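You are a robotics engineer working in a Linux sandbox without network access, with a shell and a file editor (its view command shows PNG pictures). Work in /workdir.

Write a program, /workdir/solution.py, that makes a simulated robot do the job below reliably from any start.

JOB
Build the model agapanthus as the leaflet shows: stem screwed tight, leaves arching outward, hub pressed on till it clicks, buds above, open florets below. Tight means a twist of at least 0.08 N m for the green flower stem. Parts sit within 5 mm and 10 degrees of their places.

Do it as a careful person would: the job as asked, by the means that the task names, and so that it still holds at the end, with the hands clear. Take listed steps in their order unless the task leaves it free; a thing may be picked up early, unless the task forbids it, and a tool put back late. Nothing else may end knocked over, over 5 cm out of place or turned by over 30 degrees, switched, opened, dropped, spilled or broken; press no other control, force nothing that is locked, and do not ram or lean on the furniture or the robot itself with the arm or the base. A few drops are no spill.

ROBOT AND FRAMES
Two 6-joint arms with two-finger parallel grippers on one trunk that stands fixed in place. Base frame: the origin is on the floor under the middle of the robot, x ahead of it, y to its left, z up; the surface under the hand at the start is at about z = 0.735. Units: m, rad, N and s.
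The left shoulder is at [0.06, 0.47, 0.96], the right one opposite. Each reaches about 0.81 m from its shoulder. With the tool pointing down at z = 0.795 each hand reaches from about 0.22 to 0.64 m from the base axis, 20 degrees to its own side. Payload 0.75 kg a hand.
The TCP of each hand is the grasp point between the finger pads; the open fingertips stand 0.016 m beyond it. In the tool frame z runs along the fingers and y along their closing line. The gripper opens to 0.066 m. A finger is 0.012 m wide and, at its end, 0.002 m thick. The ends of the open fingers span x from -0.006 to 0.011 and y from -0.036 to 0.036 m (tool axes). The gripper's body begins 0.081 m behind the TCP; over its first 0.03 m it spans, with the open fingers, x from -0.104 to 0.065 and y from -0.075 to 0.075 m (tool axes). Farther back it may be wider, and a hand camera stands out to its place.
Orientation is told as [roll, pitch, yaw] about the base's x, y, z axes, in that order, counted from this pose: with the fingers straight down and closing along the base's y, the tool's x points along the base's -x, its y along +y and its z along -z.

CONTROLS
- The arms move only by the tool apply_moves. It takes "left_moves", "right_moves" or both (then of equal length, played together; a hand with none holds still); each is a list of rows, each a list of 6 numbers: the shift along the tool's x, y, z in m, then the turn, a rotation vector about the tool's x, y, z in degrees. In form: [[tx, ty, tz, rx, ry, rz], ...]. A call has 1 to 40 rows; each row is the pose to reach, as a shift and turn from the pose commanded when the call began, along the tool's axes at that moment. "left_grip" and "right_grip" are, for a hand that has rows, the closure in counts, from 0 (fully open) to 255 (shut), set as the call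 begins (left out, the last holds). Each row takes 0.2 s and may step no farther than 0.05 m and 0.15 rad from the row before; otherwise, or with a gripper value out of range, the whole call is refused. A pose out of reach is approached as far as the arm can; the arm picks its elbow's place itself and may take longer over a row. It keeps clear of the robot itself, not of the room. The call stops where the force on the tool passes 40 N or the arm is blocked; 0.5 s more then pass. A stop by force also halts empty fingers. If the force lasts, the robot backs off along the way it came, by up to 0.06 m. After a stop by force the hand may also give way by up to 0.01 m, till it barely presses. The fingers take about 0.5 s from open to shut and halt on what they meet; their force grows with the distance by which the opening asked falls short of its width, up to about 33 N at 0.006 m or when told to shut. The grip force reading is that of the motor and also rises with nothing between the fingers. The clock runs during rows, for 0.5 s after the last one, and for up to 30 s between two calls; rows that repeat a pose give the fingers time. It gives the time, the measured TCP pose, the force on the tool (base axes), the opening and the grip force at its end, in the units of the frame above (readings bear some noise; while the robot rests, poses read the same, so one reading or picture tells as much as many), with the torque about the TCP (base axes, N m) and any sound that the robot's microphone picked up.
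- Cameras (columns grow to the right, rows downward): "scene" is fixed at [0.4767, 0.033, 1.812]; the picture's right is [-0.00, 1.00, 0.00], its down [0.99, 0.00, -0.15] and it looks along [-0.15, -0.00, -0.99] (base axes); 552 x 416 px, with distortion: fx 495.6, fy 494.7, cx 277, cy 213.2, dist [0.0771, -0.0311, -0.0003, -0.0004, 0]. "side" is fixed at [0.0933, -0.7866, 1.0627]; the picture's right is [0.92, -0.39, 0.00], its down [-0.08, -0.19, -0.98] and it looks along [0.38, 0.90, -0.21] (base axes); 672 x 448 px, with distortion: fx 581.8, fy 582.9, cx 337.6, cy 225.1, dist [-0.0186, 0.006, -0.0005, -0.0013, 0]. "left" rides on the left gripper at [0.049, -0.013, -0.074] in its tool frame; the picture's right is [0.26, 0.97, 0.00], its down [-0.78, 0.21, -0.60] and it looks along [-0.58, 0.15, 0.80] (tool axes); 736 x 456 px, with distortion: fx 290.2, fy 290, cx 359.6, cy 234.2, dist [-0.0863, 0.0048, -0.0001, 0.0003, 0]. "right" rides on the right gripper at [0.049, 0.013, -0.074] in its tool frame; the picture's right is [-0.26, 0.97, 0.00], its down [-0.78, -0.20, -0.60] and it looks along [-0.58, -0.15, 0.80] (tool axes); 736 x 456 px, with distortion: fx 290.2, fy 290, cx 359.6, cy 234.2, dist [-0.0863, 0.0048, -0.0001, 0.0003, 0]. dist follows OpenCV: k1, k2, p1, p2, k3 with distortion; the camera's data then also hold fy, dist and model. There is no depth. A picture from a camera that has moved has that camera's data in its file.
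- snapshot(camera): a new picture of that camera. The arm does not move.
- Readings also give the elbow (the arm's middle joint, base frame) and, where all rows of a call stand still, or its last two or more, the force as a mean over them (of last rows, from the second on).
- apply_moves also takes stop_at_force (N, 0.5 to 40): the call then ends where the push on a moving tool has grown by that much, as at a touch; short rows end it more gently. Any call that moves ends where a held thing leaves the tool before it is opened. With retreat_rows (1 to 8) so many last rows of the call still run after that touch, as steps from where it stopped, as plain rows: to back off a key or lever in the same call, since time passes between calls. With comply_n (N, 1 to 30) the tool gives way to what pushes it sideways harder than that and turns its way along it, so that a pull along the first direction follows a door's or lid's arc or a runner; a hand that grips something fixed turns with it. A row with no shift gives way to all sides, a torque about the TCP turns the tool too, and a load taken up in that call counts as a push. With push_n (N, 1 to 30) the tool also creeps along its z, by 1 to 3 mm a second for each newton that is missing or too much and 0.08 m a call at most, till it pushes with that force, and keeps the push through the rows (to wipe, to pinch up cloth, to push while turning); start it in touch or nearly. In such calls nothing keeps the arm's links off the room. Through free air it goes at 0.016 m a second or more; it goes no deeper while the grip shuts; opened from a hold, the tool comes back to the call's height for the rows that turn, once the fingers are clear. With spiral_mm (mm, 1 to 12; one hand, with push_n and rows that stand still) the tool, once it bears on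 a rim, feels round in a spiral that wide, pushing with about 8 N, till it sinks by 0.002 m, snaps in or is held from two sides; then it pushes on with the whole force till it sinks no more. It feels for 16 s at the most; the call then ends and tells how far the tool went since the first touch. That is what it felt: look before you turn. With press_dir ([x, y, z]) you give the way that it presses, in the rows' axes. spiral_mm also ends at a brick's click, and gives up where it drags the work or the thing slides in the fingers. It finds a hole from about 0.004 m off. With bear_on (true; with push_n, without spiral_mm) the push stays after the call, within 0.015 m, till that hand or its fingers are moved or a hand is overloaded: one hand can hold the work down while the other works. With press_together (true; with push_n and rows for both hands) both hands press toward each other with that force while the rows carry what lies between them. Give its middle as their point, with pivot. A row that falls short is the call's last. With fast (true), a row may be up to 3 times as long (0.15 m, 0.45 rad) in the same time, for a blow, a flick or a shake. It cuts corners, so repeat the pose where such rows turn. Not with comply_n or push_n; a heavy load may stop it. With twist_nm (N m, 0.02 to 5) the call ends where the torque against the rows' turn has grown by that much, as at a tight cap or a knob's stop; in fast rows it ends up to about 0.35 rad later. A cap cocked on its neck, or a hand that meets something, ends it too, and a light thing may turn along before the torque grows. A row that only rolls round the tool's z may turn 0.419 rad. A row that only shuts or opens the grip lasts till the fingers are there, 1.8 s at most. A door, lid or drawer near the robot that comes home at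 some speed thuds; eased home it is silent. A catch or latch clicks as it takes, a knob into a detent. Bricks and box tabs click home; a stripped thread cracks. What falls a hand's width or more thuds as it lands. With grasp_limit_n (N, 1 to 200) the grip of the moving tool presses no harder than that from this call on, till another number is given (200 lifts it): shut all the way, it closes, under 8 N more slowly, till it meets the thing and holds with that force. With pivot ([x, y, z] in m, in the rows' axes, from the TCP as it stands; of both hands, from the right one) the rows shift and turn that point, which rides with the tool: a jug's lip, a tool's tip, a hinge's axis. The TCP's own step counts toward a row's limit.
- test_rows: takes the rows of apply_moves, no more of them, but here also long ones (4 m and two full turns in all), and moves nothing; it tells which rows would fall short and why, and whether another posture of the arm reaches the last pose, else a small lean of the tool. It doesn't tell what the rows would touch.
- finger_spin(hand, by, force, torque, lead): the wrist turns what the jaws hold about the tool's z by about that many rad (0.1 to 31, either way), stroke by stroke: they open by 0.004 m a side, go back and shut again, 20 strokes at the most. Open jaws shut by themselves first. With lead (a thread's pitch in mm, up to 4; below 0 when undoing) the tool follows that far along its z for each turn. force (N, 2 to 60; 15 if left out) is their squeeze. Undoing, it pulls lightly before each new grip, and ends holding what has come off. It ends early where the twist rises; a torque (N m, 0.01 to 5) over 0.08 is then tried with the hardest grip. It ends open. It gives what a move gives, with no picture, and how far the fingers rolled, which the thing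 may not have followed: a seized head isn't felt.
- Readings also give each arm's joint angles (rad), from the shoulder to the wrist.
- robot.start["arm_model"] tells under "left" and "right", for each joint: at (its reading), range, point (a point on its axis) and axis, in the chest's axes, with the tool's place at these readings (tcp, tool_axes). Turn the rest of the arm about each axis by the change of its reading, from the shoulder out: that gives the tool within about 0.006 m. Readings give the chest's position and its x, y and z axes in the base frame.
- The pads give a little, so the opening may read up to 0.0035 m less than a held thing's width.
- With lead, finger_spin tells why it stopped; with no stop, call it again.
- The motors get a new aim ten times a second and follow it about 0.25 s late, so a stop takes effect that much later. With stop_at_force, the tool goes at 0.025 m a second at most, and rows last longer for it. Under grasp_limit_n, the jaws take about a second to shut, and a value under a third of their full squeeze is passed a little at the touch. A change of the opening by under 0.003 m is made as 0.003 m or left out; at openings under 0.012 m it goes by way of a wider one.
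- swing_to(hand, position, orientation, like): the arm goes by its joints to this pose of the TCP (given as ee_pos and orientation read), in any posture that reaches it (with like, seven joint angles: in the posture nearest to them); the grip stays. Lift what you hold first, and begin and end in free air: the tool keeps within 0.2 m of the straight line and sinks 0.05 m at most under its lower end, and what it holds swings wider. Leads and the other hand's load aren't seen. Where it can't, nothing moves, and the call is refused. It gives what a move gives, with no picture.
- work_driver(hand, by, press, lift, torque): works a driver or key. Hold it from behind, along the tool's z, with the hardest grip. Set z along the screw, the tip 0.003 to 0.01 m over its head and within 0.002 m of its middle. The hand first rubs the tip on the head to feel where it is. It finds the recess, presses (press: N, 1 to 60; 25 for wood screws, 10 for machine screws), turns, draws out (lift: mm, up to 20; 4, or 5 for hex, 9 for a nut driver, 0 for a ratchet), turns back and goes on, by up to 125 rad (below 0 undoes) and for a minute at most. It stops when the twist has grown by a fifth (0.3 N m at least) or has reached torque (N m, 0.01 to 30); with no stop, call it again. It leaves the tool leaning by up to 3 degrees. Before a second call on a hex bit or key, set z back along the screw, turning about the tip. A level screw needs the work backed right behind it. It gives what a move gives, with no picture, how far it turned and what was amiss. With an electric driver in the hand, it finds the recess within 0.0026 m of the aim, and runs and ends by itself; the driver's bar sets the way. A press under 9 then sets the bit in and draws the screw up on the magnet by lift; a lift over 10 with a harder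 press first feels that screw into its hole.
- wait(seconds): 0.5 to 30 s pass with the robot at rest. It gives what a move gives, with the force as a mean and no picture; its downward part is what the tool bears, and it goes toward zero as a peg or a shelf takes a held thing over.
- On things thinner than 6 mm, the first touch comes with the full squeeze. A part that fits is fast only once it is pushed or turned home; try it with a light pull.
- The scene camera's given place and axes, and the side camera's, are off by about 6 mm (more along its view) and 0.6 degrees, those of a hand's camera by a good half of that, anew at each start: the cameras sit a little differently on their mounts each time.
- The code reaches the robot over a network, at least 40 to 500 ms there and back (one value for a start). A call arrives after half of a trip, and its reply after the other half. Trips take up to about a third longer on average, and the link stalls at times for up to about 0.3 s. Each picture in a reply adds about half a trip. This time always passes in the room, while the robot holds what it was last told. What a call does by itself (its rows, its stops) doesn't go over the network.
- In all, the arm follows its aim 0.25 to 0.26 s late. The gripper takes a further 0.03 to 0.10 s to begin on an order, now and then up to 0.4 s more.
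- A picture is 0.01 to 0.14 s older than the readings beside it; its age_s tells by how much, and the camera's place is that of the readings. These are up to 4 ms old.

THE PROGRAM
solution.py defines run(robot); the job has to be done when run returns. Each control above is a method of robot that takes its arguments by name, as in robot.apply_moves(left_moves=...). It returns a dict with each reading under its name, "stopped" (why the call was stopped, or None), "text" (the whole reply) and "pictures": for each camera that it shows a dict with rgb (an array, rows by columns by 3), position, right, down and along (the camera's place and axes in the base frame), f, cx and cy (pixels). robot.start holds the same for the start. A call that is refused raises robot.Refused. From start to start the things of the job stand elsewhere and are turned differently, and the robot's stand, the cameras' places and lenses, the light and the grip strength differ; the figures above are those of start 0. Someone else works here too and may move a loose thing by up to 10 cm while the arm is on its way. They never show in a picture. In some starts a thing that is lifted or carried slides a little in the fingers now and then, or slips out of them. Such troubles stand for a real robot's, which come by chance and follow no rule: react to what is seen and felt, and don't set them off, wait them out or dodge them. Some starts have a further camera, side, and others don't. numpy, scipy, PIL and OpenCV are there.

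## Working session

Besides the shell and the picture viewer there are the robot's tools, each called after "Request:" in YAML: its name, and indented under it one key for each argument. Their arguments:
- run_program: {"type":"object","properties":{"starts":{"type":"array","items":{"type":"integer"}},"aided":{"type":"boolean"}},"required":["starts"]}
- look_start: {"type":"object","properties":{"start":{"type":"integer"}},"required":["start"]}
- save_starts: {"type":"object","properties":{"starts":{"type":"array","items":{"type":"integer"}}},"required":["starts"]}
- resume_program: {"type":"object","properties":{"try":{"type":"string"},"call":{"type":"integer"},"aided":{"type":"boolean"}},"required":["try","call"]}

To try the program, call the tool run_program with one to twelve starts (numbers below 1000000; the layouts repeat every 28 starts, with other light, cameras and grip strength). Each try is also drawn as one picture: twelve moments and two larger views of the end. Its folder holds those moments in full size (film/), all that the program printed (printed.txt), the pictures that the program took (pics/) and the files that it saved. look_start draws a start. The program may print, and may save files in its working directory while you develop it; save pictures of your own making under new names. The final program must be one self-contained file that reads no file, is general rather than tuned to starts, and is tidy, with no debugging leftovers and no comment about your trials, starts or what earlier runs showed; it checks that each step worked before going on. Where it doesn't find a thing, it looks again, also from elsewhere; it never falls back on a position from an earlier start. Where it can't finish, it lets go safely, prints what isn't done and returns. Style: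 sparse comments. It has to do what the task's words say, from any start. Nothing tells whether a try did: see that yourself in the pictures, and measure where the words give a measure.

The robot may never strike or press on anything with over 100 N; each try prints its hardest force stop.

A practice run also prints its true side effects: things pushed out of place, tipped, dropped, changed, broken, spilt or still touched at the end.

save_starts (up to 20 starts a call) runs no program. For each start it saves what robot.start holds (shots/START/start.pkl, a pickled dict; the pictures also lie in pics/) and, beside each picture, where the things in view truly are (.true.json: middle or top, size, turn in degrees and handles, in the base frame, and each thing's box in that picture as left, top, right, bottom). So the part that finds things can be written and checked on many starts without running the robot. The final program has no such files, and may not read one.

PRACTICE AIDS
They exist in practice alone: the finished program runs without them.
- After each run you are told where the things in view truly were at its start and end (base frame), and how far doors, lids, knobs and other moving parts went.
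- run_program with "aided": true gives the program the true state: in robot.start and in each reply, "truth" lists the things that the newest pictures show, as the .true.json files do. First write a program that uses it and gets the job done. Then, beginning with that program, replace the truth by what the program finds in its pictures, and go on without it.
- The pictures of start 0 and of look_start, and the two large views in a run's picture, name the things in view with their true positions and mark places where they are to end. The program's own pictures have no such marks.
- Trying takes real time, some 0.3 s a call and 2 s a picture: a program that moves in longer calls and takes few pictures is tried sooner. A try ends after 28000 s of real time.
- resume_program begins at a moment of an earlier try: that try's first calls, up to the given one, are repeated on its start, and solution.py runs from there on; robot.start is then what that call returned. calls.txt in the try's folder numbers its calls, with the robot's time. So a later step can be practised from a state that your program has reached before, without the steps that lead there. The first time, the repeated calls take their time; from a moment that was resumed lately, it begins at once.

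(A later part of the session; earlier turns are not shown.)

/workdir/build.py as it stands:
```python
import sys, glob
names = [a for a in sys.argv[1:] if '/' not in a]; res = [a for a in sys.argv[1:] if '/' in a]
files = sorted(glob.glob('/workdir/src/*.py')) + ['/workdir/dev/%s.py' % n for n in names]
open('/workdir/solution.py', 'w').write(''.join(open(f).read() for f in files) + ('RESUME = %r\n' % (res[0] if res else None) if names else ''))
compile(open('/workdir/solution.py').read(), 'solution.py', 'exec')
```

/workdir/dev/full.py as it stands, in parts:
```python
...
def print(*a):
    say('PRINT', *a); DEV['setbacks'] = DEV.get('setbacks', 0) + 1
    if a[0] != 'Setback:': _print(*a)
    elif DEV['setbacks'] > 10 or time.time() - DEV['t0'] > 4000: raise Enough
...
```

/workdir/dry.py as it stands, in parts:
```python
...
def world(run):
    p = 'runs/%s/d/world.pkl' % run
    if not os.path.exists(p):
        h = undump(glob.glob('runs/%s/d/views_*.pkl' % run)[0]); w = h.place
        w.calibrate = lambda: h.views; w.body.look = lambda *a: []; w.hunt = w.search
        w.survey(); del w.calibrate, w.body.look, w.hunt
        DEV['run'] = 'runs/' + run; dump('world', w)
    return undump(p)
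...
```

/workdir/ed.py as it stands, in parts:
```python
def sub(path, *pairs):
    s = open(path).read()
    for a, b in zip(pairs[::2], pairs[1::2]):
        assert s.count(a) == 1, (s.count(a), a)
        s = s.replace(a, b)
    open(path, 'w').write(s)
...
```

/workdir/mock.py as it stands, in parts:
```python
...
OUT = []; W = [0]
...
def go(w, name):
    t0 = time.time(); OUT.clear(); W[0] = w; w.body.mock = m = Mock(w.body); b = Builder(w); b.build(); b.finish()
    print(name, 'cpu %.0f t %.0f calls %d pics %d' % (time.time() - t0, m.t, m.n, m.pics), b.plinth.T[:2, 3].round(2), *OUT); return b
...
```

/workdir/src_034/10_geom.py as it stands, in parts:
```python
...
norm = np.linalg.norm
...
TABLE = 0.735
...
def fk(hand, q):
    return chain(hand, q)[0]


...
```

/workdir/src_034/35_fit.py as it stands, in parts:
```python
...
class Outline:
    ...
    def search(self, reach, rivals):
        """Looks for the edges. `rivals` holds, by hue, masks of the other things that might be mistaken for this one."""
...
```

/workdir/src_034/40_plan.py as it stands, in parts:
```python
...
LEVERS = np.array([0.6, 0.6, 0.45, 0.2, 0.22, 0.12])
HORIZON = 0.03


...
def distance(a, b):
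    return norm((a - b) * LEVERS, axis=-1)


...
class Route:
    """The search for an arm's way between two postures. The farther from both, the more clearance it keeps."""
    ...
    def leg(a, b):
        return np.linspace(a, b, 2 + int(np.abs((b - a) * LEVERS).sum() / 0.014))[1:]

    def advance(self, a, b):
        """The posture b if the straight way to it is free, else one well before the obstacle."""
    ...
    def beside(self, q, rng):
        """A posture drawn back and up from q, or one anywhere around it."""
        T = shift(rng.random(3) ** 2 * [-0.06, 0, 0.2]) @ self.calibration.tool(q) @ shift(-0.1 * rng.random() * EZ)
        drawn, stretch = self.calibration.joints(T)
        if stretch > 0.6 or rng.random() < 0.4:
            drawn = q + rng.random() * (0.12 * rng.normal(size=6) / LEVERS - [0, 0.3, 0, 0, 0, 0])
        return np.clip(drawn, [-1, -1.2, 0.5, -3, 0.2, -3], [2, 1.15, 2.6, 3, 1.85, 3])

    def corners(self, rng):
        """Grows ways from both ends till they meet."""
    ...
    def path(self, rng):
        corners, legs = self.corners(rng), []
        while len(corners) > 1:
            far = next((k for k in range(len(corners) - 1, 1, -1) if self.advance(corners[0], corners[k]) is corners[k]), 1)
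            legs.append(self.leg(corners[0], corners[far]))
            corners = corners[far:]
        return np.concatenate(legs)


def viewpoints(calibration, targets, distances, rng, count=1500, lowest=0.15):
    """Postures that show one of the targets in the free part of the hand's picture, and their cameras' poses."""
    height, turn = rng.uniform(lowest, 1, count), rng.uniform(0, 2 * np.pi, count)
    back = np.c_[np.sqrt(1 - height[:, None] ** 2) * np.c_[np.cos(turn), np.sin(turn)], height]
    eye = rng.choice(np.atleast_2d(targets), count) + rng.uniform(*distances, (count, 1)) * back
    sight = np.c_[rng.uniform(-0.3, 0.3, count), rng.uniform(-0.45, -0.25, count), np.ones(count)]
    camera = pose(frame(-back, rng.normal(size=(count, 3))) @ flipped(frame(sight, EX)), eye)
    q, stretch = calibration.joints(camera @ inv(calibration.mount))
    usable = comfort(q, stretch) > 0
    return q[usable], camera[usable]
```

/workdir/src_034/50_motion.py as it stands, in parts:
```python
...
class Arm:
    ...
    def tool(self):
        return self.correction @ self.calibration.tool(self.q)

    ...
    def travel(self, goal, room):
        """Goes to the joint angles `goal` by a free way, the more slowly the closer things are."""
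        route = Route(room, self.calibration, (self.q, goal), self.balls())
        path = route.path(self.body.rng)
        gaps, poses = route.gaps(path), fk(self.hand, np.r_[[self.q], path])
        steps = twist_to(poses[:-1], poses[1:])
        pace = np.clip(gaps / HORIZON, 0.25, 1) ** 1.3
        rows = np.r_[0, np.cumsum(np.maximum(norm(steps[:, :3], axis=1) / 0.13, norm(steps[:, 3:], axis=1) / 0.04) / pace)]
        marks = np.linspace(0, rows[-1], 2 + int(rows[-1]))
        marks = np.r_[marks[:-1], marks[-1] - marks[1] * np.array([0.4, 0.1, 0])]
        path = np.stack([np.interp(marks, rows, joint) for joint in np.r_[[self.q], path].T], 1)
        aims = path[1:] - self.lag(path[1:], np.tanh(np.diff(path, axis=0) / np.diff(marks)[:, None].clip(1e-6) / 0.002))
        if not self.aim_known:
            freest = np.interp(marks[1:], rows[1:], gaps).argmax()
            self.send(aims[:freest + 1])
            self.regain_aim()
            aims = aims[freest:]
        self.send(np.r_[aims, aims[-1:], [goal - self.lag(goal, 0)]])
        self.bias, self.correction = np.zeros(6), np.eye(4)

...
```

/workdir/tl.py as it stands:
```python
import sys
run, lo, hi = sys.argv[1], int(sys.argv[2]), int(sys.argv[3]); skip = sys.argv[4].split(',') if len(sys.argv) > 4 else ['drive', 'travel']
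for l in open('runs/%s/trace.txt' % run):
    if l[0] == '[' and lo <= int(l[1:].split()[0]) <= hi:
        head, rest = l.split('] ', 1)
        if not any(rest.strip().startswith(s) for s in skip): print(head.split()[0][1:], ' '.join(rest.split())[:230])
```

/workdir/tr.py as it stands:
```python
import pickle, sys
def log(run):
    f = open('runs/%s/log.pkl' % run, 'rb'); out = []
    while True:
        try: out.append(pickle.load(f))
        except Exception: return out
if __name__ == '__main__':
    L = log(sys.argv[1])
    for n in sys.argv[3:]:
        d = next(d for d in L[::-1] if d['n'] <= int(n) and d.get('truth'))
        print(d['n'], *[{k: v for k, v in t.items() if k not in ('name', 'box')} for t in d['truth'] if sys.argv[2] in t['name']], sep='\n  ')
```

```bash
cd /workdir && cat > e_.py <<'EOF'
from ed import *
sub('src/40_plan.py', """HORIZON = 0.03
""", """ROAMING = (-1, -1.2, 0.5, -3, 0.2, -3), (2, 1.15, 2.6, 3, 1.85, 3)
HORIZON = 0.03
""", "np.clip(drawn, [-1, -1.2, 0.5, -3, 0.2, -3], [2, 1.15, 2.6, 3, 1.85, 3])", "np.clip(drawn, *ROAMING)",
"""        corners, legs = self.corners(rng), []
""", """        corners, legs = self.corners(rng), [self.ends[:1]]
""",
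"""        return np.concatenate(legs)
""", """        return np.concatenate(legs)

    def lowered(self, path, rng):
        \"\"\"A path that is fit for carrying: shorter, lower, and over the table.\"\"\"
        def toll(q):
            spots = self.calibration.tool(q)[:, :3, 3]
            risks = spots[:, 2] - TABLE + 3 * np.maximum(self.tools[:, 0, 3].min() - spots[:, 0], 0)
            return (norm(np.diff(spots, axis=0), axis=1) + 0.3 * distance(q[1:], q[:-1])) @ (risks[1:] + risks[:-1])

        self.margin = 0.9 * HORIZON
        for _ in range(120):
            i, j = np.sort(rng.integers(-5, len(path) + 5, 2).clip(0, len(path) - 1))
            a, b, share = path[i], path[j], rng.random() ** 2
            via = share * path[(i + j) // 2] + (1 - share) * (a + b) / 2 + 0.03 * distance(a, b) * rng.normal(size=6) / LEVERS
            via = np.clip(via, *ROAMING)
            stretch = np.r_[[a], self.leg(a, via), self.leg(via, b)]
            if toll(stretch) < toll(path[i:j + 1]) - 0.002 and self.advance(a, via) is via and self.advance(via, b) is b:
                path = np.r_[path[:i], stretch, path[j + 1:]]
        return path
""")
sub('src/50_motion.py', """        path = route.path(self.body.rng)
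        gaps, poses = route.gaps(path), fk(self.hand, np.r_[[self.q], path])
""", """        path = route.path(self.body.rng)
        if self.load:
            path = route.lowered(path, self.body.rng)
        gaps, poses = route.gaps(path[1:]), fk(self.hand, path)
""", "for joint in np.r_[[self.q], path].T]", "for joint in path.T]")
EOF
python e_.py && python build.py log full && cat mock.py
```

```text
import off
from dry import *
G = vars(off)
class Mock:
    class Refused(Exception): pass
    def __init__(s, body): s.b = body; s.T = {h: fk(h, a.aim) for h, a in body.arms.items()}; s.t = 0; s.n = 0; s.pics = 0
def call(body, control, **a):
    m = body.mock; m.n += 1; m.t += 0.8
    for h, arm in body.arms.items():
        if h + '_moves' in a:
            r = np.array(a[h + '_moves']); m.t += 0.2 * len(r); m.T[h] = m.T[h] @ pose(rot(np.radians(r[-1, 3:])), r[-1, :3])
        if h + '_grip' in a: arm.opening = OPEN * (1 - a[h + '_grip'] / 255) if a[h + '_grip'] < 255 else arm.hold.width if arm.hold else 0
    return {'stopped': None}
def look(body, *cams):
    body.mock.pics += len(cams); st = {h: Station((0.0015, 0.0005), calibration=a.calibration, q=a.q) for h, a in body.arms.items()}; st.update(body.fixed)
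    return [type('V', (), dict(stations=st, T=st[c].T, name=c))() for c in cams]
Body.call, Body.look = call, look
hook(Arm, 'travel', after=lambda r, s, g, room: setattr(s, 'q', np.array(g)))
def drove(r, s, path, *a, force=(0, 0, 0), **k):
    s.q = path[-1]
    if force[2] < -15: s.body.clicked = True
    if comfort(s.q, ik(s.hand, fk(s.hand, s.q))[1]) < -0.3: OUT[-1:] != ['LIMIT'] and OUT.append('LIMIT')
hook(Arm, 'drive', after=drove)
G['fit'] = lambda rig, sp, *a, **k: {t: [] for t in sp}; G['agreement'] = lambda l: 1.0; G['settle'] = lambda *a, **k: 1.0
def _sits(s, seat, t, views):
    ok = seat.holds(t)
    if seat.play: t.T = seat.rests()[0]
    return ok
Handler.sits = _sits
Handler.find_load = lambda *a: None
def rolled(r, s, by, c, **k):
    if k: t = W[0].one(STEM); t.T = shift(-min(0.00025, t.T[2, 3] - W[0].one(PLINTH).T[2, 3] - 0.04) * EZ) @ t.T
hook(Arm, 'roll', after=rolled)
OUT = []; W = [0]
G['print'] = lambda *a: OUT.append('<%s>' % ' '.join(map(str, a))[-40:]) if '<%s>' % ' '.join(map(str, a))[-40:] not in OUT[-3:] else 0
hook(Handler, 'take', before=lambda s, t, v: OUT.append('%s%d:%.1f' % (v.arm.hand[0].upper(), idx(t, v.grip), v.cost)))
hook(Handler, 'hand_over', before=lambda s, m: OUT.append('>%d' % idx(m.giver.load, m.grip)))
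hook(Handler, 'insert', before=lambda s, seat, v: OUT.append('%s:%.1f |' % (seat.name[:2], v.cost)))
hook(Arm, 'drag', after=lambda r, s, m: OUT.append('slide%s' % m[:2]))
hook(Handler, 'put_down', before=lambda s, a, *x: OUT.append('PUT'))
def shoved(s, t):
    OUT.append('SHOVE'); old = Arm.step
    def st(a, goal, *x, **k):
        if a.hold: t.T = shift((goal[:3, 3] - a.tool[:3, 3]) * [1, 1, 0]) @ t.T; Arm.step = old
        return old(a, goal, *x, **k)
    Arm.step = st
hook(Handler, 'shove', before=shoved)
Workplace.review = lambda s, d=(): [s.add(Thing(t.kind, t.T)) for t in list(s.lost)]
def go(w, name):
    t0 = time.time(); OUT.clear(); W[0] = w; w.body.mock = m = Mock(w.body); b = Builder(w); b.build(); b.finish()
    print(name, 'cpu %.0f t %.0f calls %d pics %d' % (time.time() - t0, m.t, m.n, m.pics), b.plinth.T[:2, 3].round(2), *OUT); return b
if __name__ == '__main__':
    for run in sys.argv[1:]: go(world(run), run)
```

```bash
cd /workdir && cat > t45.py <<'EOF'
from mock import *
R = []
old = Route.lowered
def low(s, path, rng):
    t = time.process_time(); new = old(s, path, rng); row = [time.process_time() - t]
    for p in (path, new):
        P = s.calibration.tool(p)[:, :3, 3]
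        row += [P[:, 2].max() - max(P[0, 2], P[-1, 2]), min(P[0, 0], P[-1, 0]) - P[:, 0].min(), norm(np.diff(P, axis=0), axis=1).sum(), (s.gaps(p) < 0.025).sum()]
    R.append(row); return new
Route.lowered = low
go(world(sys.argv[1]), sys.argv[1])
print(len(R), 'cpu | peak out length tight | same after'); print(np.percentile(R, [25, 50, 75, 90, 100], axis=0).round(3)); print(np.mean(R, 0).round(3))
EOF
export OMP_NUM_THREADS=1 OPENBLAS_NUM_THREADS=1; (python t45.py 028_start0 > o1.txt 2>&1 &  python t45.py 028_start2 > o2.txt 2>&1; wait); cut -c1-150 o1.txt o2.txt
```

```text
028_start0 cpu 79 t 1246 calls 467 pics 395 [ 0.35 -0.03] L5:0.7 PUT slide[-0.15 -0.07] R0:0.0 st:0.0 | R14:0.5 le:0.2 | R19:0.3 >35 >0 le:1.0 | R14:0
25 cpu | peak out length tight | same after
[[ 0.366  0.     0.     0.344  5.     0.     0.     0.254  8.   ]
 [ 0.418  0.077  0.007  0.506  8.     0.005  0.     0.381 11.   ]
 [ 0.793  0.126  0.093  0.645 14.     0.05   0.023  0.5   20.   ]
 [ 0.917  0.161  0.159  1.033 19.2    0.092  0.074  0.769 28.   ]
 [ 1.299  0.382  0.379  1.775 44.     0.369  0.285  1.523 53.   ]]
[ 0.522  0.084  0.057  0.575 10.8    0.045  0.027  0.437 14.92 ]
028_start2 cpu 68 t 1172 calls 451 pics 392 [0.31 0.14] L5:0.9 PUT L20:0.2 PUT slide[-0.09  0.  ] R1:0.0 st:0.1 | L17:0.2 >40 >14 le:0.2 | R24:0.2 le:
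24 cpu | peak out length tight | same after
[[ 0.178  0.     0.     0.296  6.75   0.     0.     0.268  8.   ]
 [ 0.364  0.038  0.002  0.465 13.     0.004  0.     0.36  14.   ]
 [ 0.621  0.172  0.028  0.629 18.25   0.053  0.001  0.554 16.   ]
 [ 1.084  0.248  0.075  1.059 21.7    0.086  0.012  0.63  20.4  ]
 [ 2.128  0.326  0.249  1.462 31.     0.123  0.079  0.945 31.   ]]
[ 0.502  0.085  0.026  0.522 13.375  0.028  0.006  0.385 12.708]
```

```bash
cd /workdir && cat > e_.py <<'EOF'
from ed import *
sub('src/40_plan.py', """    def lowered(self, path, rng):
        \"\"\"A path that is fit for carrying: shorter, lower, and over the table.\"\"\"
""", """    def low_path(self, rng):
        \"\"\"A path that is fit for carrying: short, low, and over the table.\"\"\"
""", """        self.margin = 0.9 * HORIZON
        for _ in range(120):
""", """        path = min((self.path(rng) for _ in range(3)), key=toll)
        self.margin = 0.9 * HORIZON
        for _ in range(100):
""")
sub('src/50_motion.py', """        path = route.path(self.body.rng)
        if self.load:
            path = route.lowered(path, self.body.rng)
""", """        path = route.low_path(self.body.rng) if self.load else route.path(self.body.rng)
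""")
EOF
python e_.py && python build.py log full && cat > t45.py <<'EOF'
from mock import *
R = []
old = Route.low_path
def low(s, rng):
    t = time.process_time()
    try: p = old(s, rng)
    except Blocked: print('blocked', OUT[-3:]); raise
    P = s.calibration.tool(p)[:, :3, 3]
    R.append([time.process_time() - t, P[:, 2].max() - max(P[0, 2], P[-1, 2]), min(P[0, 0], P[-1, 0]) - P[:, 0].min(), norm(np.diff(P, axis=0), axis=1).sum(), (s.gaps(p) < 0.025).sum()])
    if R[-1][1] > 0.12 or R[-1][2] > 0.08: print(np.round(R[-1], 2), OUT[-3:], s.ends.round(1).tolist(), P[[0, -1]].round(2).tolist())
    return p
Route.low_path = low
go(world(sys.argv[1]), sys.argv[1])
print(len(R), 'cpu | peak out length tight', np.mean(R, 0).round(3), np.max(R, 0).round(3))
EOF
sh sv.sh t45.py 9 | cut -c1-230
```

```text
[ 5.6   0.13  0.07  0.6  60.  ] ['le:0.2 |', 'R0:1.3', 'hu:0.1 |'] [[1.2, 1.0, 0.9, -0.4, 1.8, 2.4], [0.8, 0.1, 1.8, -0.0, 0.6, -0.1]] [[0.31, -0.05, 0.82], [0.4, -0.1, 0.99]]
[2.61 0.15 0.1  0.92 9.  ] ['fl:0.5 |', 'L20:0.4', 'fl:0.3 |'] [[0.2, 0.6, 1.7, -0.2, 0.9, -2.7], [1.4, 0.9, 1.1, -1.9, 1.0, 1.1]] [[0.5, 0.41, 0.8], [0.35, -0.15, 0.98]]
028_start1 cpu 69 t 1015 calls 400 pics 372 [ 0.42 -0.09] slide[-0.04 -0.04] R0:0.0 st:0.0 | R20:0.1 le:0.4 | R14:0.5 le:0.2 | R20:0.1 le:0.2 | R8:0.2 le:0.2 | R0:1.3 hu:0.1 | L7:0.3 bu:0.0 | L5:0.0 >4 bu:0.4 | L7:0.3 bu:0.1 | L5:
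21 cpu | peak out length tight [ 1.24   0.029  0.017  0.401 18.333] [ 5.602  0.146  0.101  0.917 60.   ]
[ 1.78  0.14  0.04  0.54 23.  ] ['le:0.0 |', 'R8:0.2', 'le:0.3 |'] [[0.3, 0.6, 1.5, 0.4, 1.0, -1.4], [1.2, 0.7, 1.3, -0.4, 1.2, 1.8]] [[0.53, -0.27, 0.84], [0.32, -0.02, 0.85]]
[  4.53   0.11   0.16   0.78 111.  ] ['fl:0.4 |', 'R21:3.1', 'fl:0.7 |'] [[1.2, 1.0, 1.0, 0.1, 0.6, 0.9], [0.7, 0.6, 2.1, 2.7, 1.7, -1.8]] [[0.28, 0.16, 0.8], [0.41, -0.1, 0.98]]
blocked ['fl:0.5 |', 'L20:2.3', 'fl:0.4 |']
[ 1.83  0.13  0.07  0.77 42.  ] ['fl:0.5 |', 'L20:2.3', 'fl:0.4 |'] [[0.3, 0.8, 1.2, 0.2, 1.0, 1.5], [1.5, 1.0, 0.9, -1.7, 1.4, 0.9]] [[0.58, 0.27, 0.8], [0.3, -0.11, 0.98]]
028_start0 cpu 81 t 1249 calls 467 pics 395 [ 0.35 -0.03] L5:0.7 PUT slide[-0.15 -0.07] R0:0.0 st:0.0 | R14:0.5 le:0.2 | R19:0.3 >35 >0 le:1.0 | R14:0.4 le:0.0 | R8:0.2 le:0.3 | R5:0.3 hu:0.1 | L6:0.2 bu:0.0 | L7:0.3 bu:0.1 | L5:0
25 cpu | peak out length tight [ 1.103  0.031  0.015  0.4   19.08 ] [  4.534   0.138   0.161   0.796 111.   ]
[ 0.7   0.14  0.    0.51 15.  ] ['>40', '>14', 'le:0.2 |'] [[1.5, 1.0, 0.9, -1.0, 1.0, -0.7], [0.7, 0.5, 1.6, 0.3, 1.2, -2.2]] [[0.26, -0.17, 0.89], [0.35, 0.15, 0.86]]
[ 4.84  0.13  0.02  0.85 37.  ] ['fl:0.7 |', 'L19:1.9', 'fl:0.3 |'] [[-0.1, 0.7, 1.7, 1.5, 0.4, 2.6], [1.6, 0.2, 2.3, -1.8, 1.3, 1.4]] [[0.63, 0.45, 0.8], [0.23, 0.09, 0.98]]
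028_start2 cpu 67 t 1165 calls 450 pics 392 [0.31 0.14] L5:0.9 PUT L20:0.2 PUT slide[-0.09  0.  ] R1:0.0 st:0.1 | L17:0.2 >40 >14 le:0.2 | R24:0.2 le:0.2 | L19:0.3 >40 >14 le:0.1 | R16:0.2 le:0.7 | L20:0.0 hu:0.1 | L5:0.0 bu:0.0 |
24 cpu | peak out length tight [ 0.934  0.028  0.003  0.376 16.333] [ 4.838  0.137  0.025  0.849 54.   ]
[1.44 0.   0.11 0.4  8.  ] ['bu:0.1 |', 'L5:0.9', 'fl:0.4 |'] [[0.5, 0.5, 1.7, -0.3, 1.0, -2.8], [0.5, 0.6, 1.9, 2.2, 1.4, -1.6]] [[0.44, 0.32, 0.82], [0.42, 0.09, 0.98]]
[4.33 0.17 0.08 0.94 4.  ] ['fl:0.5 |', 'L20:0.4', 'fl:0.3 |'] [[0.0, 0.8, 1.2, 0.1, 1.1, 1.5], [1.5, 0.6, 1.7, -1.8, 1.4, 1.2]] [[0.58, 0.45, 0.8], [0.29, -0.03, 0.98]]
028_start3 cpu 73 t 1097 calls 428 pics 374 [0.34 0.05] L10:0.4 PUT R20:0.3 PUT slide[-0.14  0.  ] R1:0.1 st:0.0 | R1:0.8 le:0.5 | R14:0.4 le:0.1 | R35:1.1 >0 le:2.3 | R8:0.1 le:0.3 | R20:0.0 hu:0.0 | L6:0.2 bu:0.0 | L7:0.3 bu:0.0
21 cpu | peak out length tight [ 1.384  0.032  0.019  0.44  13.238] [ 4.329  0.172  0.106  0.937 40.   ]
[ 1.92  0.14  0.01  0.47 15.  ] ['le:0.1 |', 'R8:0.2', 'le:0.3 |'] [[0.2, 0.5, 1.8, 0.5, 0.9, -1.5], [1.1, 0.5, 1.6, -0.4, 0.9, 1.5]] [[0.48, -0.3, 0.84], [0.33, -0.06, 0.85]]
[ 4.09  0.01  0.12  0.63 77.  ] ['fl:0.7 |', 'L20:1.5', 'fl:1.2 |'] [[0.8, 0.8, 1.1, -0.1, 1.2, -2.1], [1.1, 0.4, 2.1, 2.9, 1.0, 2.2]] [[0.44, 0.1, 0.8], [0.27, -0.04, 0.98]]
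028_start4 cpu 77 t 1055 calls 404 pics 370 [ 0.36 -0.06] R0:0.3 PUT slide[-0.1  -0.01] R0:0.0 st:0.0 | R14:0.4 le:0.4 | R20:0.1 le:0.3 | R14:0.5 le:0.1 | R8:0.2 le:0.3 | R0:0.1 hu:0.1 | L7:0.3 bu:0.1 | L1:1.2 bu:0.2 | L6:0.2 bu:0
19 cpu | peak out length tight [ 1.603  0.028  0.015  0.415 23.579] [  7.252   0.142   0.122   0.733 107.   ]
[ 2.27  0.01  0.12  0.44 73.  ] ['L28:0.2', '>2', 'fl:0.5 |'] [[1.2, 0.8, 1.3, -2.6, 0.7, 0.0], [0.9, 0.4, 2.4, -2.7, 1.4, -2.3]] [[0.37, 0.16, 0.95], [0.38, -0.13, 0.97]]
[ 3.23  0.07  0.1   0.8  24.  ] ['fl:0.5 |', 'L20:1.4', 'fl:0.4 |'] [[0.5, 0.8, 1.3, -0.8, 0.7, -0.2], [1.5, 0.8, 1.4, -2.2, 1.3, 1.5]] [[0.63, 0.26, 0.8], [0.28, -0.1, 0.98]]
028_start5 cpu 66 t 1014 calls 392 pics 366 [ 0.37 -0.06] slide[-0.08 -0.01] R0:0.0 st:0.0 | R20:0.1 le:0.6 | R14:0.5 le:0.2 | R14:0.4 le:0.2 | R8:0.2 le:0.2 | R0:0.4 hu:0.1 | L7:0.3 bu:0.1 | L7:0.3 bu:0.1 | L8:0.4 bu:1.0 | L5:0.0
18 cpu | peak out length tight [ 1.109  0.023  0.018  0.407 20.833] [ 3.235  0.114  0.119  0.799 73.   ]
```

```bash
cd /workdir && cat > e_.py <<'EOF'
from ed import *
sub('src/40_plan.py', """        path = min((self.path(rng) for _ in range(3)), key=toll)
""", """        paths = [self.path(rng)]
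        with suppress(Blocked):
            paths.extend(self.path(rng) for _ in range(2))
        path = min(paths, key=lambda q: toll(q) + 0.01 * (self.gaps(q) < 0.016).sum())
""")
EOF
python e_.py && python build.py log full
python tl.py 034_start1 505 540 drive | cut -c1-200; echo; python tl.py 034_start4 400 425 drive | cut -c1-200; echo;  python tl.py 034_start6 128 156 drive | cut -c1-200
```

```text
506 travel left [ 1.38 0.54 1.45 -1.13 0.86 -2.61]
508 travel right [ 0.36 0.26 1.79 0.81 0.86 -2.15]
510 travel right [0.65 0.58 1.01 0.23 1.46 2. ]
511 measure [0.95] plinth [419.3 -86.2 735.1] z[-0. 0. 1.] yaw 12
511 CLOSEUPS [ 0.419 -0.086 0.833] []
511 confirm True 0.96 stem [419.1 -86. 775.2] z[-0. 0. 1.] yaw 12
511 HOLDS True stem [ 0.2 -0.4 0.1]
511 CLOSEUPS [ 0.466 -0.077 0.812] []
511 confirm True 0.97 leaf [450.1 -79.9 759.9] z[0.06 0.01 1. ] yaw 12
511 HOLDS True leaf [ 0.5 -0. 3.7]
511 CLOSEUPS [ 0.41 -0.039 0.812] []
511 confirm True 0.95 leaf [412.9 -55.2 759.9] z[-0.01 0.07 1. ] yaw 102
511 HOLDS True leaf [0.4 0. 3.7]
511 CLOSEUPS [ 0.373 -0.096 0.812] []
511 confirm True 0.97 leaf [388.3 -92.6 759.8] z[-0.06 -0.02 1. ] yaw -168
511 HOLDS True leaf [ 0.4 -0. 3.7]
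511 CLOSEUPS [ 0.429 -0.133 0.812] []
511 confirm True 0.97 leaf [ 425.6 -117. 759.9] z[ 0.02 -0.06 1. ] yaw -78
511 HOLDS True leaf [ 0.5 -0.1 3.5]
511 POINT hub5_511
511 TAKE hub [ 429.3 -426.9 740.7] z[-0.85 -0.35 0.4 ] yaw -15 right 0 0.5
512 travel right [ 0.37 0.57 1.65 -0.36 1.34 0.48]
513 measure [0.69] hub [ 429.9 -428.4 740.9] z[-0.88 -0.33 0.34] yaw -23
515 travel right [-0.27 0.18 2.54 1.48 0.48 1.26]
516 measure [0.67] hub [ 430. -428.1 741.8] z[-0.89 -0.33 0.33] yaw -20
518 measure [0.74] hub [ 429.8 -428.2 741.8] z[-0.89 -0.32 0.34] yaw -15
523 grip right 0.0
523 PRINT Setback: the fingers missed the hub
523 POINT recover_523
526 POINT hub5_526
526 TAKE hub [ 429.8 -428.2 741.8] z[-0.89 -0.32 0.34] yaw -15 right 2 0.3
527 travel right [-0.45 0.23 2.39 1. 0.8 -0.13]
529 measure [0.27] hub [ 431.9 -430.4 741.8] z[-0.88 -0.32 0.35] yaw -15
529 measure [0.82] hub [ 438.6 -425.3 741.9] z[-0.89 -0.26 0.38] yaw 9
531 travel right [0.09 0.32 2. 0. 0.89 2.89]
532 measure [0.95] hub [ 439.6 -426.2 741.5] z[-0.89 -0.22 0.39] yaw 14
534 measure [0.96] hub [ 439.5 -426.1 741.3] z[-0.89 -0.22 0.39] yaw 14
536 grip right 0.0085
538 measure [0.91] hub [33.6 0. 42.1] z[-0.95 -0. -0.32] yaw 1 in right
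538 INSERT hub right 0.3
539 travel left [ 0.65 0.79 1.14 1.41 1.04 -2.78]
540 measure [0.93] stem [418. -87.7 775.6] z[-0. 0. 1.] yaw 12

400 measure [0.84] hub [ 354.5 -448.3 740.7] z[ 0.88 -0.28 0.38] yaw -81
402 travel right [-0.06 0.58 1.69 0.16 1.39 0.3 ]
403 measure [0.43] hub [ 354.4 -448.4 740.4] z[ 0.88 -0.28 0.38] yaw -80
403 measure [0.44] hub [ 354.4 -448.4 740.4] z[ 0.88 -0.28 0.38] yaw -80
405 measure [0.32] hub [ 354.5 -448.4 740.4] z[ 0.88 -0.28 0.38] yaw -80
405 measure [0.32] hub [ 354.5 -448.4 740.4] z[ 0.88 -0.28 0.38] yaw -80
406 PRINT Setback: the hub is not where it should be
406 POINT recover_406
408 travel left [-0.15 -0.35 1.75 0. 1.35 0. ]
409 travel right [-0.15 -0.35 1.75 0. 1.35 0. ]
411 CLOSEUPS [ 0.382 -0.457 0.765] []
412 travel right [-0.03 -0.36 2.22 0.14 1.19 -0.69]
415 travel right [-0.29 0.29 1.54 0.3 1.55 -2.87]
417 travel right [ 0.58 0.48 1.46 -0.39 1.6 -2.57]
418 confirm False 0.02 hub [ 354.4 -448.4 740.4] z[ 0.88 -0.28 0.38] yaw -80
418 FORGET hub [ 354.4 -448.4 740.4] z[ 0.88 -0.28 0.38] yaw -80
418 confirm False 0.08 hub [ 354.4 -448.4 740.4] z[ 0.88 -0.28 0.38] yaw -80
418 ADD hub [ 478.7 -452.2 739.9] z[-0.84 0.39 0.39] yaw -141
419 travel left [ 0.53 0.7 1.3 1.05 1.32 -0.28]
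421 travel left [1.03 0.56 1.08 0.08 1.18 2.2 ]
423 travel right [ 0.54 0.08 1.97 0.57 0.78 -0.76]

134 DRAG [-0.15 0.06] [-0.151 0.055]
137 measure [0.15] plinth [401.3 96.6 734.7] z[0. 0. 1.] yaw 72
137 measure [0.27] plinth [400.9 95.7 734.8] z[0. 0. 1.] yaw 68
137 PRINT Setback: the plinth is not where it should be
137 POINT recover_137
139 travel left [-0.15 -0.35 1.75 0. 1.35 0. ]
141 CLOSEUPS [0.399 0.097 0.765] []
142 travel left [ 0.32 0.19 1.85 0.92 1.2 -0.22]
145 travel left [0.22 0.78 1.03 0.94 1.49 1.72]
147 travel left [0.81 0.7 0.75 0.28 1.65 1.31]
148 confirm False 0.47 plinth [399.4 96.7 734.7] z[0. 0. 1.] yaw 73
148 FORGET plinth [399.4 96.7 734.7] z[0. 0. 1.] yaw 73
148 confirm False 0.47 plinth [399.4 96.7 734.7] z[0. 0. 1.] yaw 73
148 ADD plinth [403.2 95.1 735. ] z[-0. 0. 1.] yaw 56
149 travel left [0.74 0.71 0.86 0.11 1.62 2.7 ]
151 travel left [ 1.24 0.77 1.02 -0.37 1.71 1.94]
153 travel right [ 0.61 0.63 1.43 0.82 0.89 -1.12]
156 travel right [ 1.62 0.99 0.89 -1.2 1.34 2.56]
```

```bash
cd /workdir && python tl.py 034_start6 418 462 drive | cut -c1-160; echo; python tl.py 034_start6 1088 1112 drive | cut -c1-160; echo;  python tl.py 034_start11 440 480 drive | cut -c1-160
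```

```text
418 travel right [ 0.91 0.65 2.17 -2.08 0.99 2.77]
419 measure [0.91] leaf [ 478.9 -212.9 739.5] z[-0.01 0.01 1. ] yaw -92
421 measure [0.9] leaf [ 476.5 -212.5 739.6] z[0.01 0. 1. ] yaw -90
424 grip right 0.0013
426 measure [0.82] leaf [32.6 0.6 19.9] z[-0.86 0.03 -0.5 ] yaw -91 in right
426 PASS right 26 [ 0.4 -0.1 0.88]
428 travel right [0.56 0.75 2.1 2.45 1.48 2.49]
430 travel left [ 1.04 0.65 1.16 0.11 0.71 -0.71]
432 measure [0.93] leaf [32.2 -0. 23.6] z[-0.92 0.01 -0.4 ] yaw -90 in right
438 measure [0.87] leaf [32.3 0.2 22.4] z[-0.93 0.01 -0.37] yaw -90 in right
443 grip left 0.0
443 PRINT Setback: the fingers missed the leaf
443 POINT recover_443
446 POINT leaf1_446
446 PASS right 26 [ 0.4 -0.1 0.88]
447 travel right [0.56 0.75 2.1 2.45 1.48 2.49]
449 travel left [ 0.96 0.58 1.29 0.42 0.61 -1.04]
451 measure [0.92] leaf [31.3 -0.1 24.7] z[-0.91 0.01 -0.42] yaw -90 in right
455 measure [0.94] leaf [31.3 -0.1 24.5] z[-0.91 0.01 -0.42] yaw -90 in right
460 grip left 0.001

1088 travel left [0.56 0.18 1.3 0.34 1.23 1.57]
1090 travel left [ 1.13 -0.07 2.11 -1.1 0.76 2.71]
1091 confirm True 0.89 floret [410.9 100.7 943.3] z[0.88 0.24 0.4 ] yaw 18
1091 HOLDS True floret [ 0.6 -0.7 4.5]
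1091 POINT floret13_1091
1091 TAKE floret [501.3 343.3 760.7] z[-0.02 -0.97 0.22] yaw -5 left 22 0.3
1092 travel left [ 0.62 0.33 1.97 -0.68 0.76 1.91]
1093 measure [0.81] floret [500.8 344.1 760.7] z[-0.02 -0.98 0.21] yaw -4
1095 travel left [ 0.11 0.62 1.58 0.7 1.06 -1.74]
1096 measure [0.33] floret [501.4 345.1 759.9] z[-0.01 -0.98 0.2 ] yaw -4
1096 measure [0.33] floret [501.3 345. 760. ] z[-0.01 -0.98 0.2 ] yaw -4
1097 PRINT Setback: the floret is not where it should be
1097 POINT recover_1097
1099 travel left [-0.15 -0.35 1.75 0. 1.35 0. ]
1100 travel right [-0.15 -0.35 1.75 0. 1.35 0. ]
1102 CLOSEUPS [0.5 0.297 0.765] []
1103 travel left [ 0.16 0. 1.87 0.48 1.1 -0.38]
1106 travel left [-0.05 0.43 1.33 0.69 1.34 -2.94]
1108 travel left [0.48 0.62 0.89 0. 1.7 2.21]
1109 confirm True 0.97 bud board [501. 356.5 734.9] z[ 0. -0. 1.] yaw 1
1109 confirm False 0.0 floret [500.8 344.1 760.7] z[-0.02 -0.98 0.21] yaw -4
1109 FORGET floret [500.8 344.1 760.7] z[-0.02 -0.98 0.21] yaw -4
1109 confirm False 0.0 floret [500.8 344.1 760.7] z[-0.02 -0.98 0.21] yaw -4
1109 ADD floret [574.4 413.2 760.7] z[-0.56 -0.79 0.23] yaw 142
1110 travel left [ 1.17 0.26 1.35 -0.29 1.43 0.75]
1112 travel left [ 0.41 0.03 1.75 0.57 1.26 -2.01]

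440 travel left [ 1.23 0.59 1.36 -0.65 0.75 0.03]
442 measure [0.83] leaf [ 59.6 -45.6 38.8] z[-0.52 0.8 -0.29] yaw -140 in right
446 measure [0.81] leaf [ 59.9 -46.3 39.3] z[-0.52 0.81 -0.28] yaw -140 in right
451 grip left 0.002
455 measure [0.87] leaf [29. 0.9 28. ] z[-0.83 -0.03 -0.56] yaw 91 in left
455 INSERT leaf left 1.2
456 travel left [0.45 0.2 1.35 0. 1.35 0. ]
457 travel right [ 0.9 0.87 0.87 0.43 1.03 -2.88]
459 measure [0.93] plinth [348.4 167.9 735. ] z[-0. 0. 1.] yaw 9
460 travel left [ 1.2 0.42 2.25 -1.45 0.95 2.64]
462 measure [0.85] leaf [30.4 0.6 25.3] z[-0.88 -0.02 -0.48] yaw 90 in left
462 measure [0.87 0.91] leaf [29.8 0.6 25.3] z[-0.88 -0.01 -0.48] yaw 90 in left plinth [348.6 168.2 734.9] z[-0. 0. 1.] yaw 9
462 sight aside 3.8 over mouth 16.4 turn 5.1
463 PRINT Setback: the leaf has shifted in the hand
463 POINT recover_463
464 POINT leaf2_464
464 PASS left 35 [0.38 0.01 0.86]
465 travel right [-0.15 -0.35 1.75 0. 1.35 0. ]
466 travel left [ 1.16 0.56 1.69 -1.29 0.58 0.34]
468 travel right [ 0.5 0.88 1.63 1.64 1.61 -2.66]
470 measure [0.85] leaf [29.9 0.7 25.4] z[-0.88 -0.01 -0.47] yaw 90 in left
476 measure [0.85] leaf [29.7 0.7 25.6] z[-0.88 -0.01 -0.47] yaw 90 in left
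479 grip right 0.0012
```

```bash
cd /workdir && cat > t46.py <<'EOF'
import re, sys, glob
from tr import log
for run in sorted(glob.glob('runs/03[34]_*')):
    out = []; last = None
    for l in open(run + '/trace.txt'):
        if m := re.search(r'TAKE (\w+) .* (left|right) (\d+) ', l): kind = m[1]; last = m[3]
        if m := re.search(r'PASS (left|right) (\d+) ', l): last = '>' + m[2]
        if (m := re.search(r'\] grip (\w+) ([\d.]+)', l)) and last:
            if kind == 'leaf': out.append('%s%s:%.1f' % (m[1][0], last, float(m[2]) * 1e3))
            last = None
    print(run[5:], *out)
L = log('034_start6')
for d in L[437:446] + L[458:461]:
    if 'left_opening' in d: print(d['n'], d['left_opening'], d['left_gripper_force'], d['right_opening'], d['right_gripper_force'], [(t['centre'], t['yaw'], t['tilt']) for t in d['truth'] if 'leaf' in t['name'] and t['centre'][2] > .82 and 'strap' in t['name']])
EOF
python t46.py
```

```text
033_start0 r14:18.1 r19:17.8 l>35:0.7 r>0:1.9 r14:18.1 r8:16.3
033_start12 r1:1.0 r35:1.3 l>0:2.6 r14:17.8 r9:17.2
033_start14 r27:1.3 l>6:2.0 r>35:1.1 l>2:2.2 r24:17.8 r35:1.1 l>0:2.2 r1:1.3 l>34:1.1 r>40:2.0 l>14:19.8
033_start2 l17:17.8 r>7:1.4 l>26:1.0 r24:17.8 l19:18.2 r>40:1.4 l>14:19.9 r>40:1.4 l>14:19.9 r16:17.1
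033_start5 r20:16.3 r14:17.8 r14:17.5 r8:16.3
033_start7 r14:18.0 r20:17.8 r14:18.0 r8:16.9
033_start8 r14:17.9 r14:17.7 r14:17.7 r8:16.9
033_start9 r20:19.2 r14:18.1 r20:18.1 r8:16.7
034_start1 r20:16.6 r14:17.8 r20:18.1 r8:17.0
034_start11 r35:1.2 l>2:2.4 r24:18.0 r35:1.2 l>0:2.0 r>35:1.2 l>0:2.4 r1:1.2 l>34:1.0 r>40:1.8 l>14:19.8
034_start15 r20:17.9 r14:18.1 r1:1.1 l>34:1.1 r>40:1.7 l>14:19.8 r8:16.9
034_start16 r20:17.8 r20:17.5 r14:17.8 r8:16.4
034_start2 l17:17.1 r>7:1.4 l>26:1.0 r24:17.8 l19:17.8 r>40:1.4 l>14:19.9 r16:17.8
034_start3 r1:1.3 r14:18.1 r35:1.3 l>0:2.5 r8:17.2
034_start4 r14:17.8 r20:17.6 r8:15.4 r8:16.5
034_start6 r27:1.6 r3:1.3 l>26:0.0 l>26:1.0 r14:17.9 r14:18.1 l>40:1.4 r>26:1.6
439 0.0113 0.1 0.002 31.1 [([0.426, -0.12, 0.9], -29.0, 53)]
440 0.0112 0.1 0.002 30.8 [([0.426, -0.12, 0.9], -29.0, 53)]
441 0.0112 0.1 0.002 31.1 [([0.427, -0.121, 0.9], -29.0, 53)]
442 0.0114 0.0 0.002 30.8 [([0.426, -0.12, 0.9], -29.0, 53)]
443 0.0 21.3 0.002 30.9 [([0.422, -0.116, 0.9], -28.0, 54)]
444 0.0 21.7 0.002 30.7 [([0.422, -0.116, 0.899], -28.0, 54)]
445 0.0298 0.1 0.0023 30.9 [([0.429, -0.122, 0.899], -30.0, 52)]
446 0.0309 0.0 0.0013 31.1 [([0.415, -0.11, 0.901], -26.0, 55)]
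459 0.012 0.0 0.0013 31.2 [([0.413, -0.109, 0.902], -26.0, 55)]
460 0.001 31.3 0.0013 30.8 [([0.411, -0.109, 0.904], -28.0, 58)]
461 0.001 31.0 0.0243 0.0 [([0.409, -0.11, 0.905], -31.0, 61)]
```

```bash
cd /workdir && python tl.py 034_start11 1240 1345 drive,travel | cut -c1-160 | grep -v "leaf\|stem" | head -70
```

```text
1241 confirm True 0.91 plinth [348.6 168.9 734.7] z[-0.01 -0.01 1. ] yaw 9
1241 confirm False 0.0 bud [ 453.1 158.3 1161.3] z[-0.55 0.29 0.78] yaw -64
1241 CLOSEUPS [0.349 0.182 1.015] ['bud']
1245 confirm False 0.03 bud [ 453.1 158.3 1161.3] z[-0.55 0.29 0.78] yaw -64
1245 CLOSEUPS [0.423 0.174 0.745] ['bud']
1249 confirm False 0.0 bud [ 453.1 158.3 1161.3] z[-0.55 0.29 0.78] yaw -64
1249 ADD bud [341.9 178.8 951. ] z[ 0.1 -0.05 0.99] yaw 30
1258 measure [0.95] plinth [348.8 168.4 734.7] z[-0.01 -0.01 1. ] yaw 9
1258 CLOSEUPS [0.348 0.168 0.833] []
1258 CLOSEUPS [0.396 0.175 0.812] []
1258 CLOSEUPS [0.342 0.216 0.812] []
1258 CLOSEUPS [0.301 0.161 0.811] []
1258 CLOSEUPS [0.356 0.121 0.811] []
1258 CLOSEUPS [0.349 0.168 0.94 ] []
1258 confirm True 0.93 hub [348.7 168.3 909.2] z[-0. -0. 1.] yaw -99
1258 HOLDS True hub [0.6 0.5 0.6]
1258 CLOSEUPS [0.348 0.169 1.006] []
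1258 confirm False 0.0 bud [348.3 168.8 950.4] z[ 0.04 -0.11 0.99] yaw -99
1258 CLOSEUPS [0.35 0.163 1.005] []
1264 confirm False 0.12 bud [349.3 168. 950.4] z[-0.11 0.01 0.99] yaw -99
1264 FORGET bud [349.3 168. 950.4] z[-0.11 0.01 0.99] yaw -99
1264 CLOSEUPS [0.363 0.132 0.993] ['bud']
1264 confirm True 0.87 bud [351.6 162.4 948.4] z[ 0.2 -0.55 0.81] yaw -63
1264 HOLDS True bud [ 0.8 -0.3 5.2]
1264 CLOSEUPS [0.389 0.172 0.992] ['bud']
1264 confirm True 0.89 bud [355.1 169.5 948.4] z[0.59 0.02 0.8 ] yaw 9
1264 HOLDS True bud [ 0.6 -0.2 6.2]
1264 CLOSEUPS [0.357 0.208 0.992] ['bud']
1264 confirm True 0.91 bud [349.2 175. 948.4] z[0.14 0.6 0.79] yaw 81
1264 HOLDS True bud [ 0.6 -0.1 6.9]
1264 CLOSEUPS [0.32 0.139 0.992] ['bud']
1264 confirm True 0.92 bud [343.9 163.4 948.4] z[-0.45 -0.42 0.79] yaw -135
1264 HOLDS True bud [ 0.6 -0.2 5.9]
1269 CLOSEUPS [0.343 0.169 0.765] ['bud']
1275 confirm True 0.9 plinth [348.4 168.4 734.7] z[-0.01 -0. 1. ] yaw 9
1275 confirm True 0.64 bud [342.2 178.8 951.4] z[ 0.08 -0.12 0.99] yaw 30
1275 confirm False 0.0 bud [349.3 168. 950.4] z[-0.11 0.01 0.99] yaw -99
1275 CLOSEUPS [0.339 0.203 0.987] ['bud']
1279 confirm False 0.23 bud [349.3 168. 950.4] z[-0.11 0.01 0.99] yaw -99
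1279 CLOSEUPS [0.343 0.169 0.745] ['bud']
1283 confirm False 0.08 bud [349.3 168. 950.4] z[-0.11 0.01 0.99] yaw -99
1283 CLOSEUPS [0.633 0.54 0.748] ['bud']
1287 confirm False 0.22 bud [349.3 168. 950.4] z[-0.11 0.01 0.99] yaw -99
1287 CLOSEUPS [ 0.614 -0.16 0.748] ['bud']
1291 confirm False 0.11 bud [349.3 168. 950.4] z[-0.11 0.01 0.99] yaw -99
1291 CLOSEUPS [ 0.354 -0.2 0.748] ['bud']
1295 confirm False 0.17 bud [349.3 168. 950.4] z[-0.11 0.01 0.99] yaw -99
1295 CLOSEUPS [0.353 0.56 0.748] ['bud']
1299 confirm False 0.32 bud [349.3 168. 950.4] z[-0.11 0.01 0.99] yaw -99
1299 CLOSEUPS [0.513 0.24 0.748] ['bud']
1303 confirm False 0.14 bud [349.3 168. 950.4] z[-0.11 0.01 0.99] yaw -99
1303 CLOSEUPS [0.693 0.46 0.748] ['bud']
1307 confirm False 0.12 bud [349.3 168. 950.4] z[-0.11 0.01 0.99] yaw -99
1307 CLOSEUPS [0.453 0.58 0.748] ['bud']
1311 confirm False 0.0 bud [349.3 168. 950.4] z[-0.11 0.01 0.99] yaw -99
1311 CLOSEUPS [ 0.474 -0.16 0.783] ['bud']
1315 confirm False 0.12 bud [349.3 168. 950.4] z[-0.11 0.01 0.99] yaw -99
1315 CLOSEUPS [0.593 0.12 0.748] ['bud']
1319 confirm False 0.11 bud [349.3 168. 950.4] z[-0.11 0.01 0.99] yaw -99
1319 CLOSEUPS [ 0.274 -0.3 0.748] ['bud']
1323 confirm False 0.0 bud [349.3 168. 950.4] z[-0.11 0.01 0.99] yaw -99
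1323 CLOSEUPS [0.293 0.16 0.748] ['bud']
1327 confirm False 0.12 bud [349.3 168. 950.4] z[-0.11 0.01 0.99] yaw -99
1327 POINT bud10_1327
1327 HOLDS False bud [12.3 1. 8.4]
1327 HOLDS False bud [ 6.9 4.2 39.5]
1327 TAKE bud [342.2 178.8 951.4] z[ 0.08 -0.12 0.99] yaw 30 left 0 0.1
1330 measure [0.13] bud [342.8 178.2 951.5] z[ 0.1 -0.1 0.99] yaw 30
1330 measure [0.57] bud [338.8 176.3 951.1] z[0.1 0. 0.99] yaw 30
1335 measure [0.86] bud [341.3 171. 950.7] z[0.15 0.05 0.99] yaw 30
```

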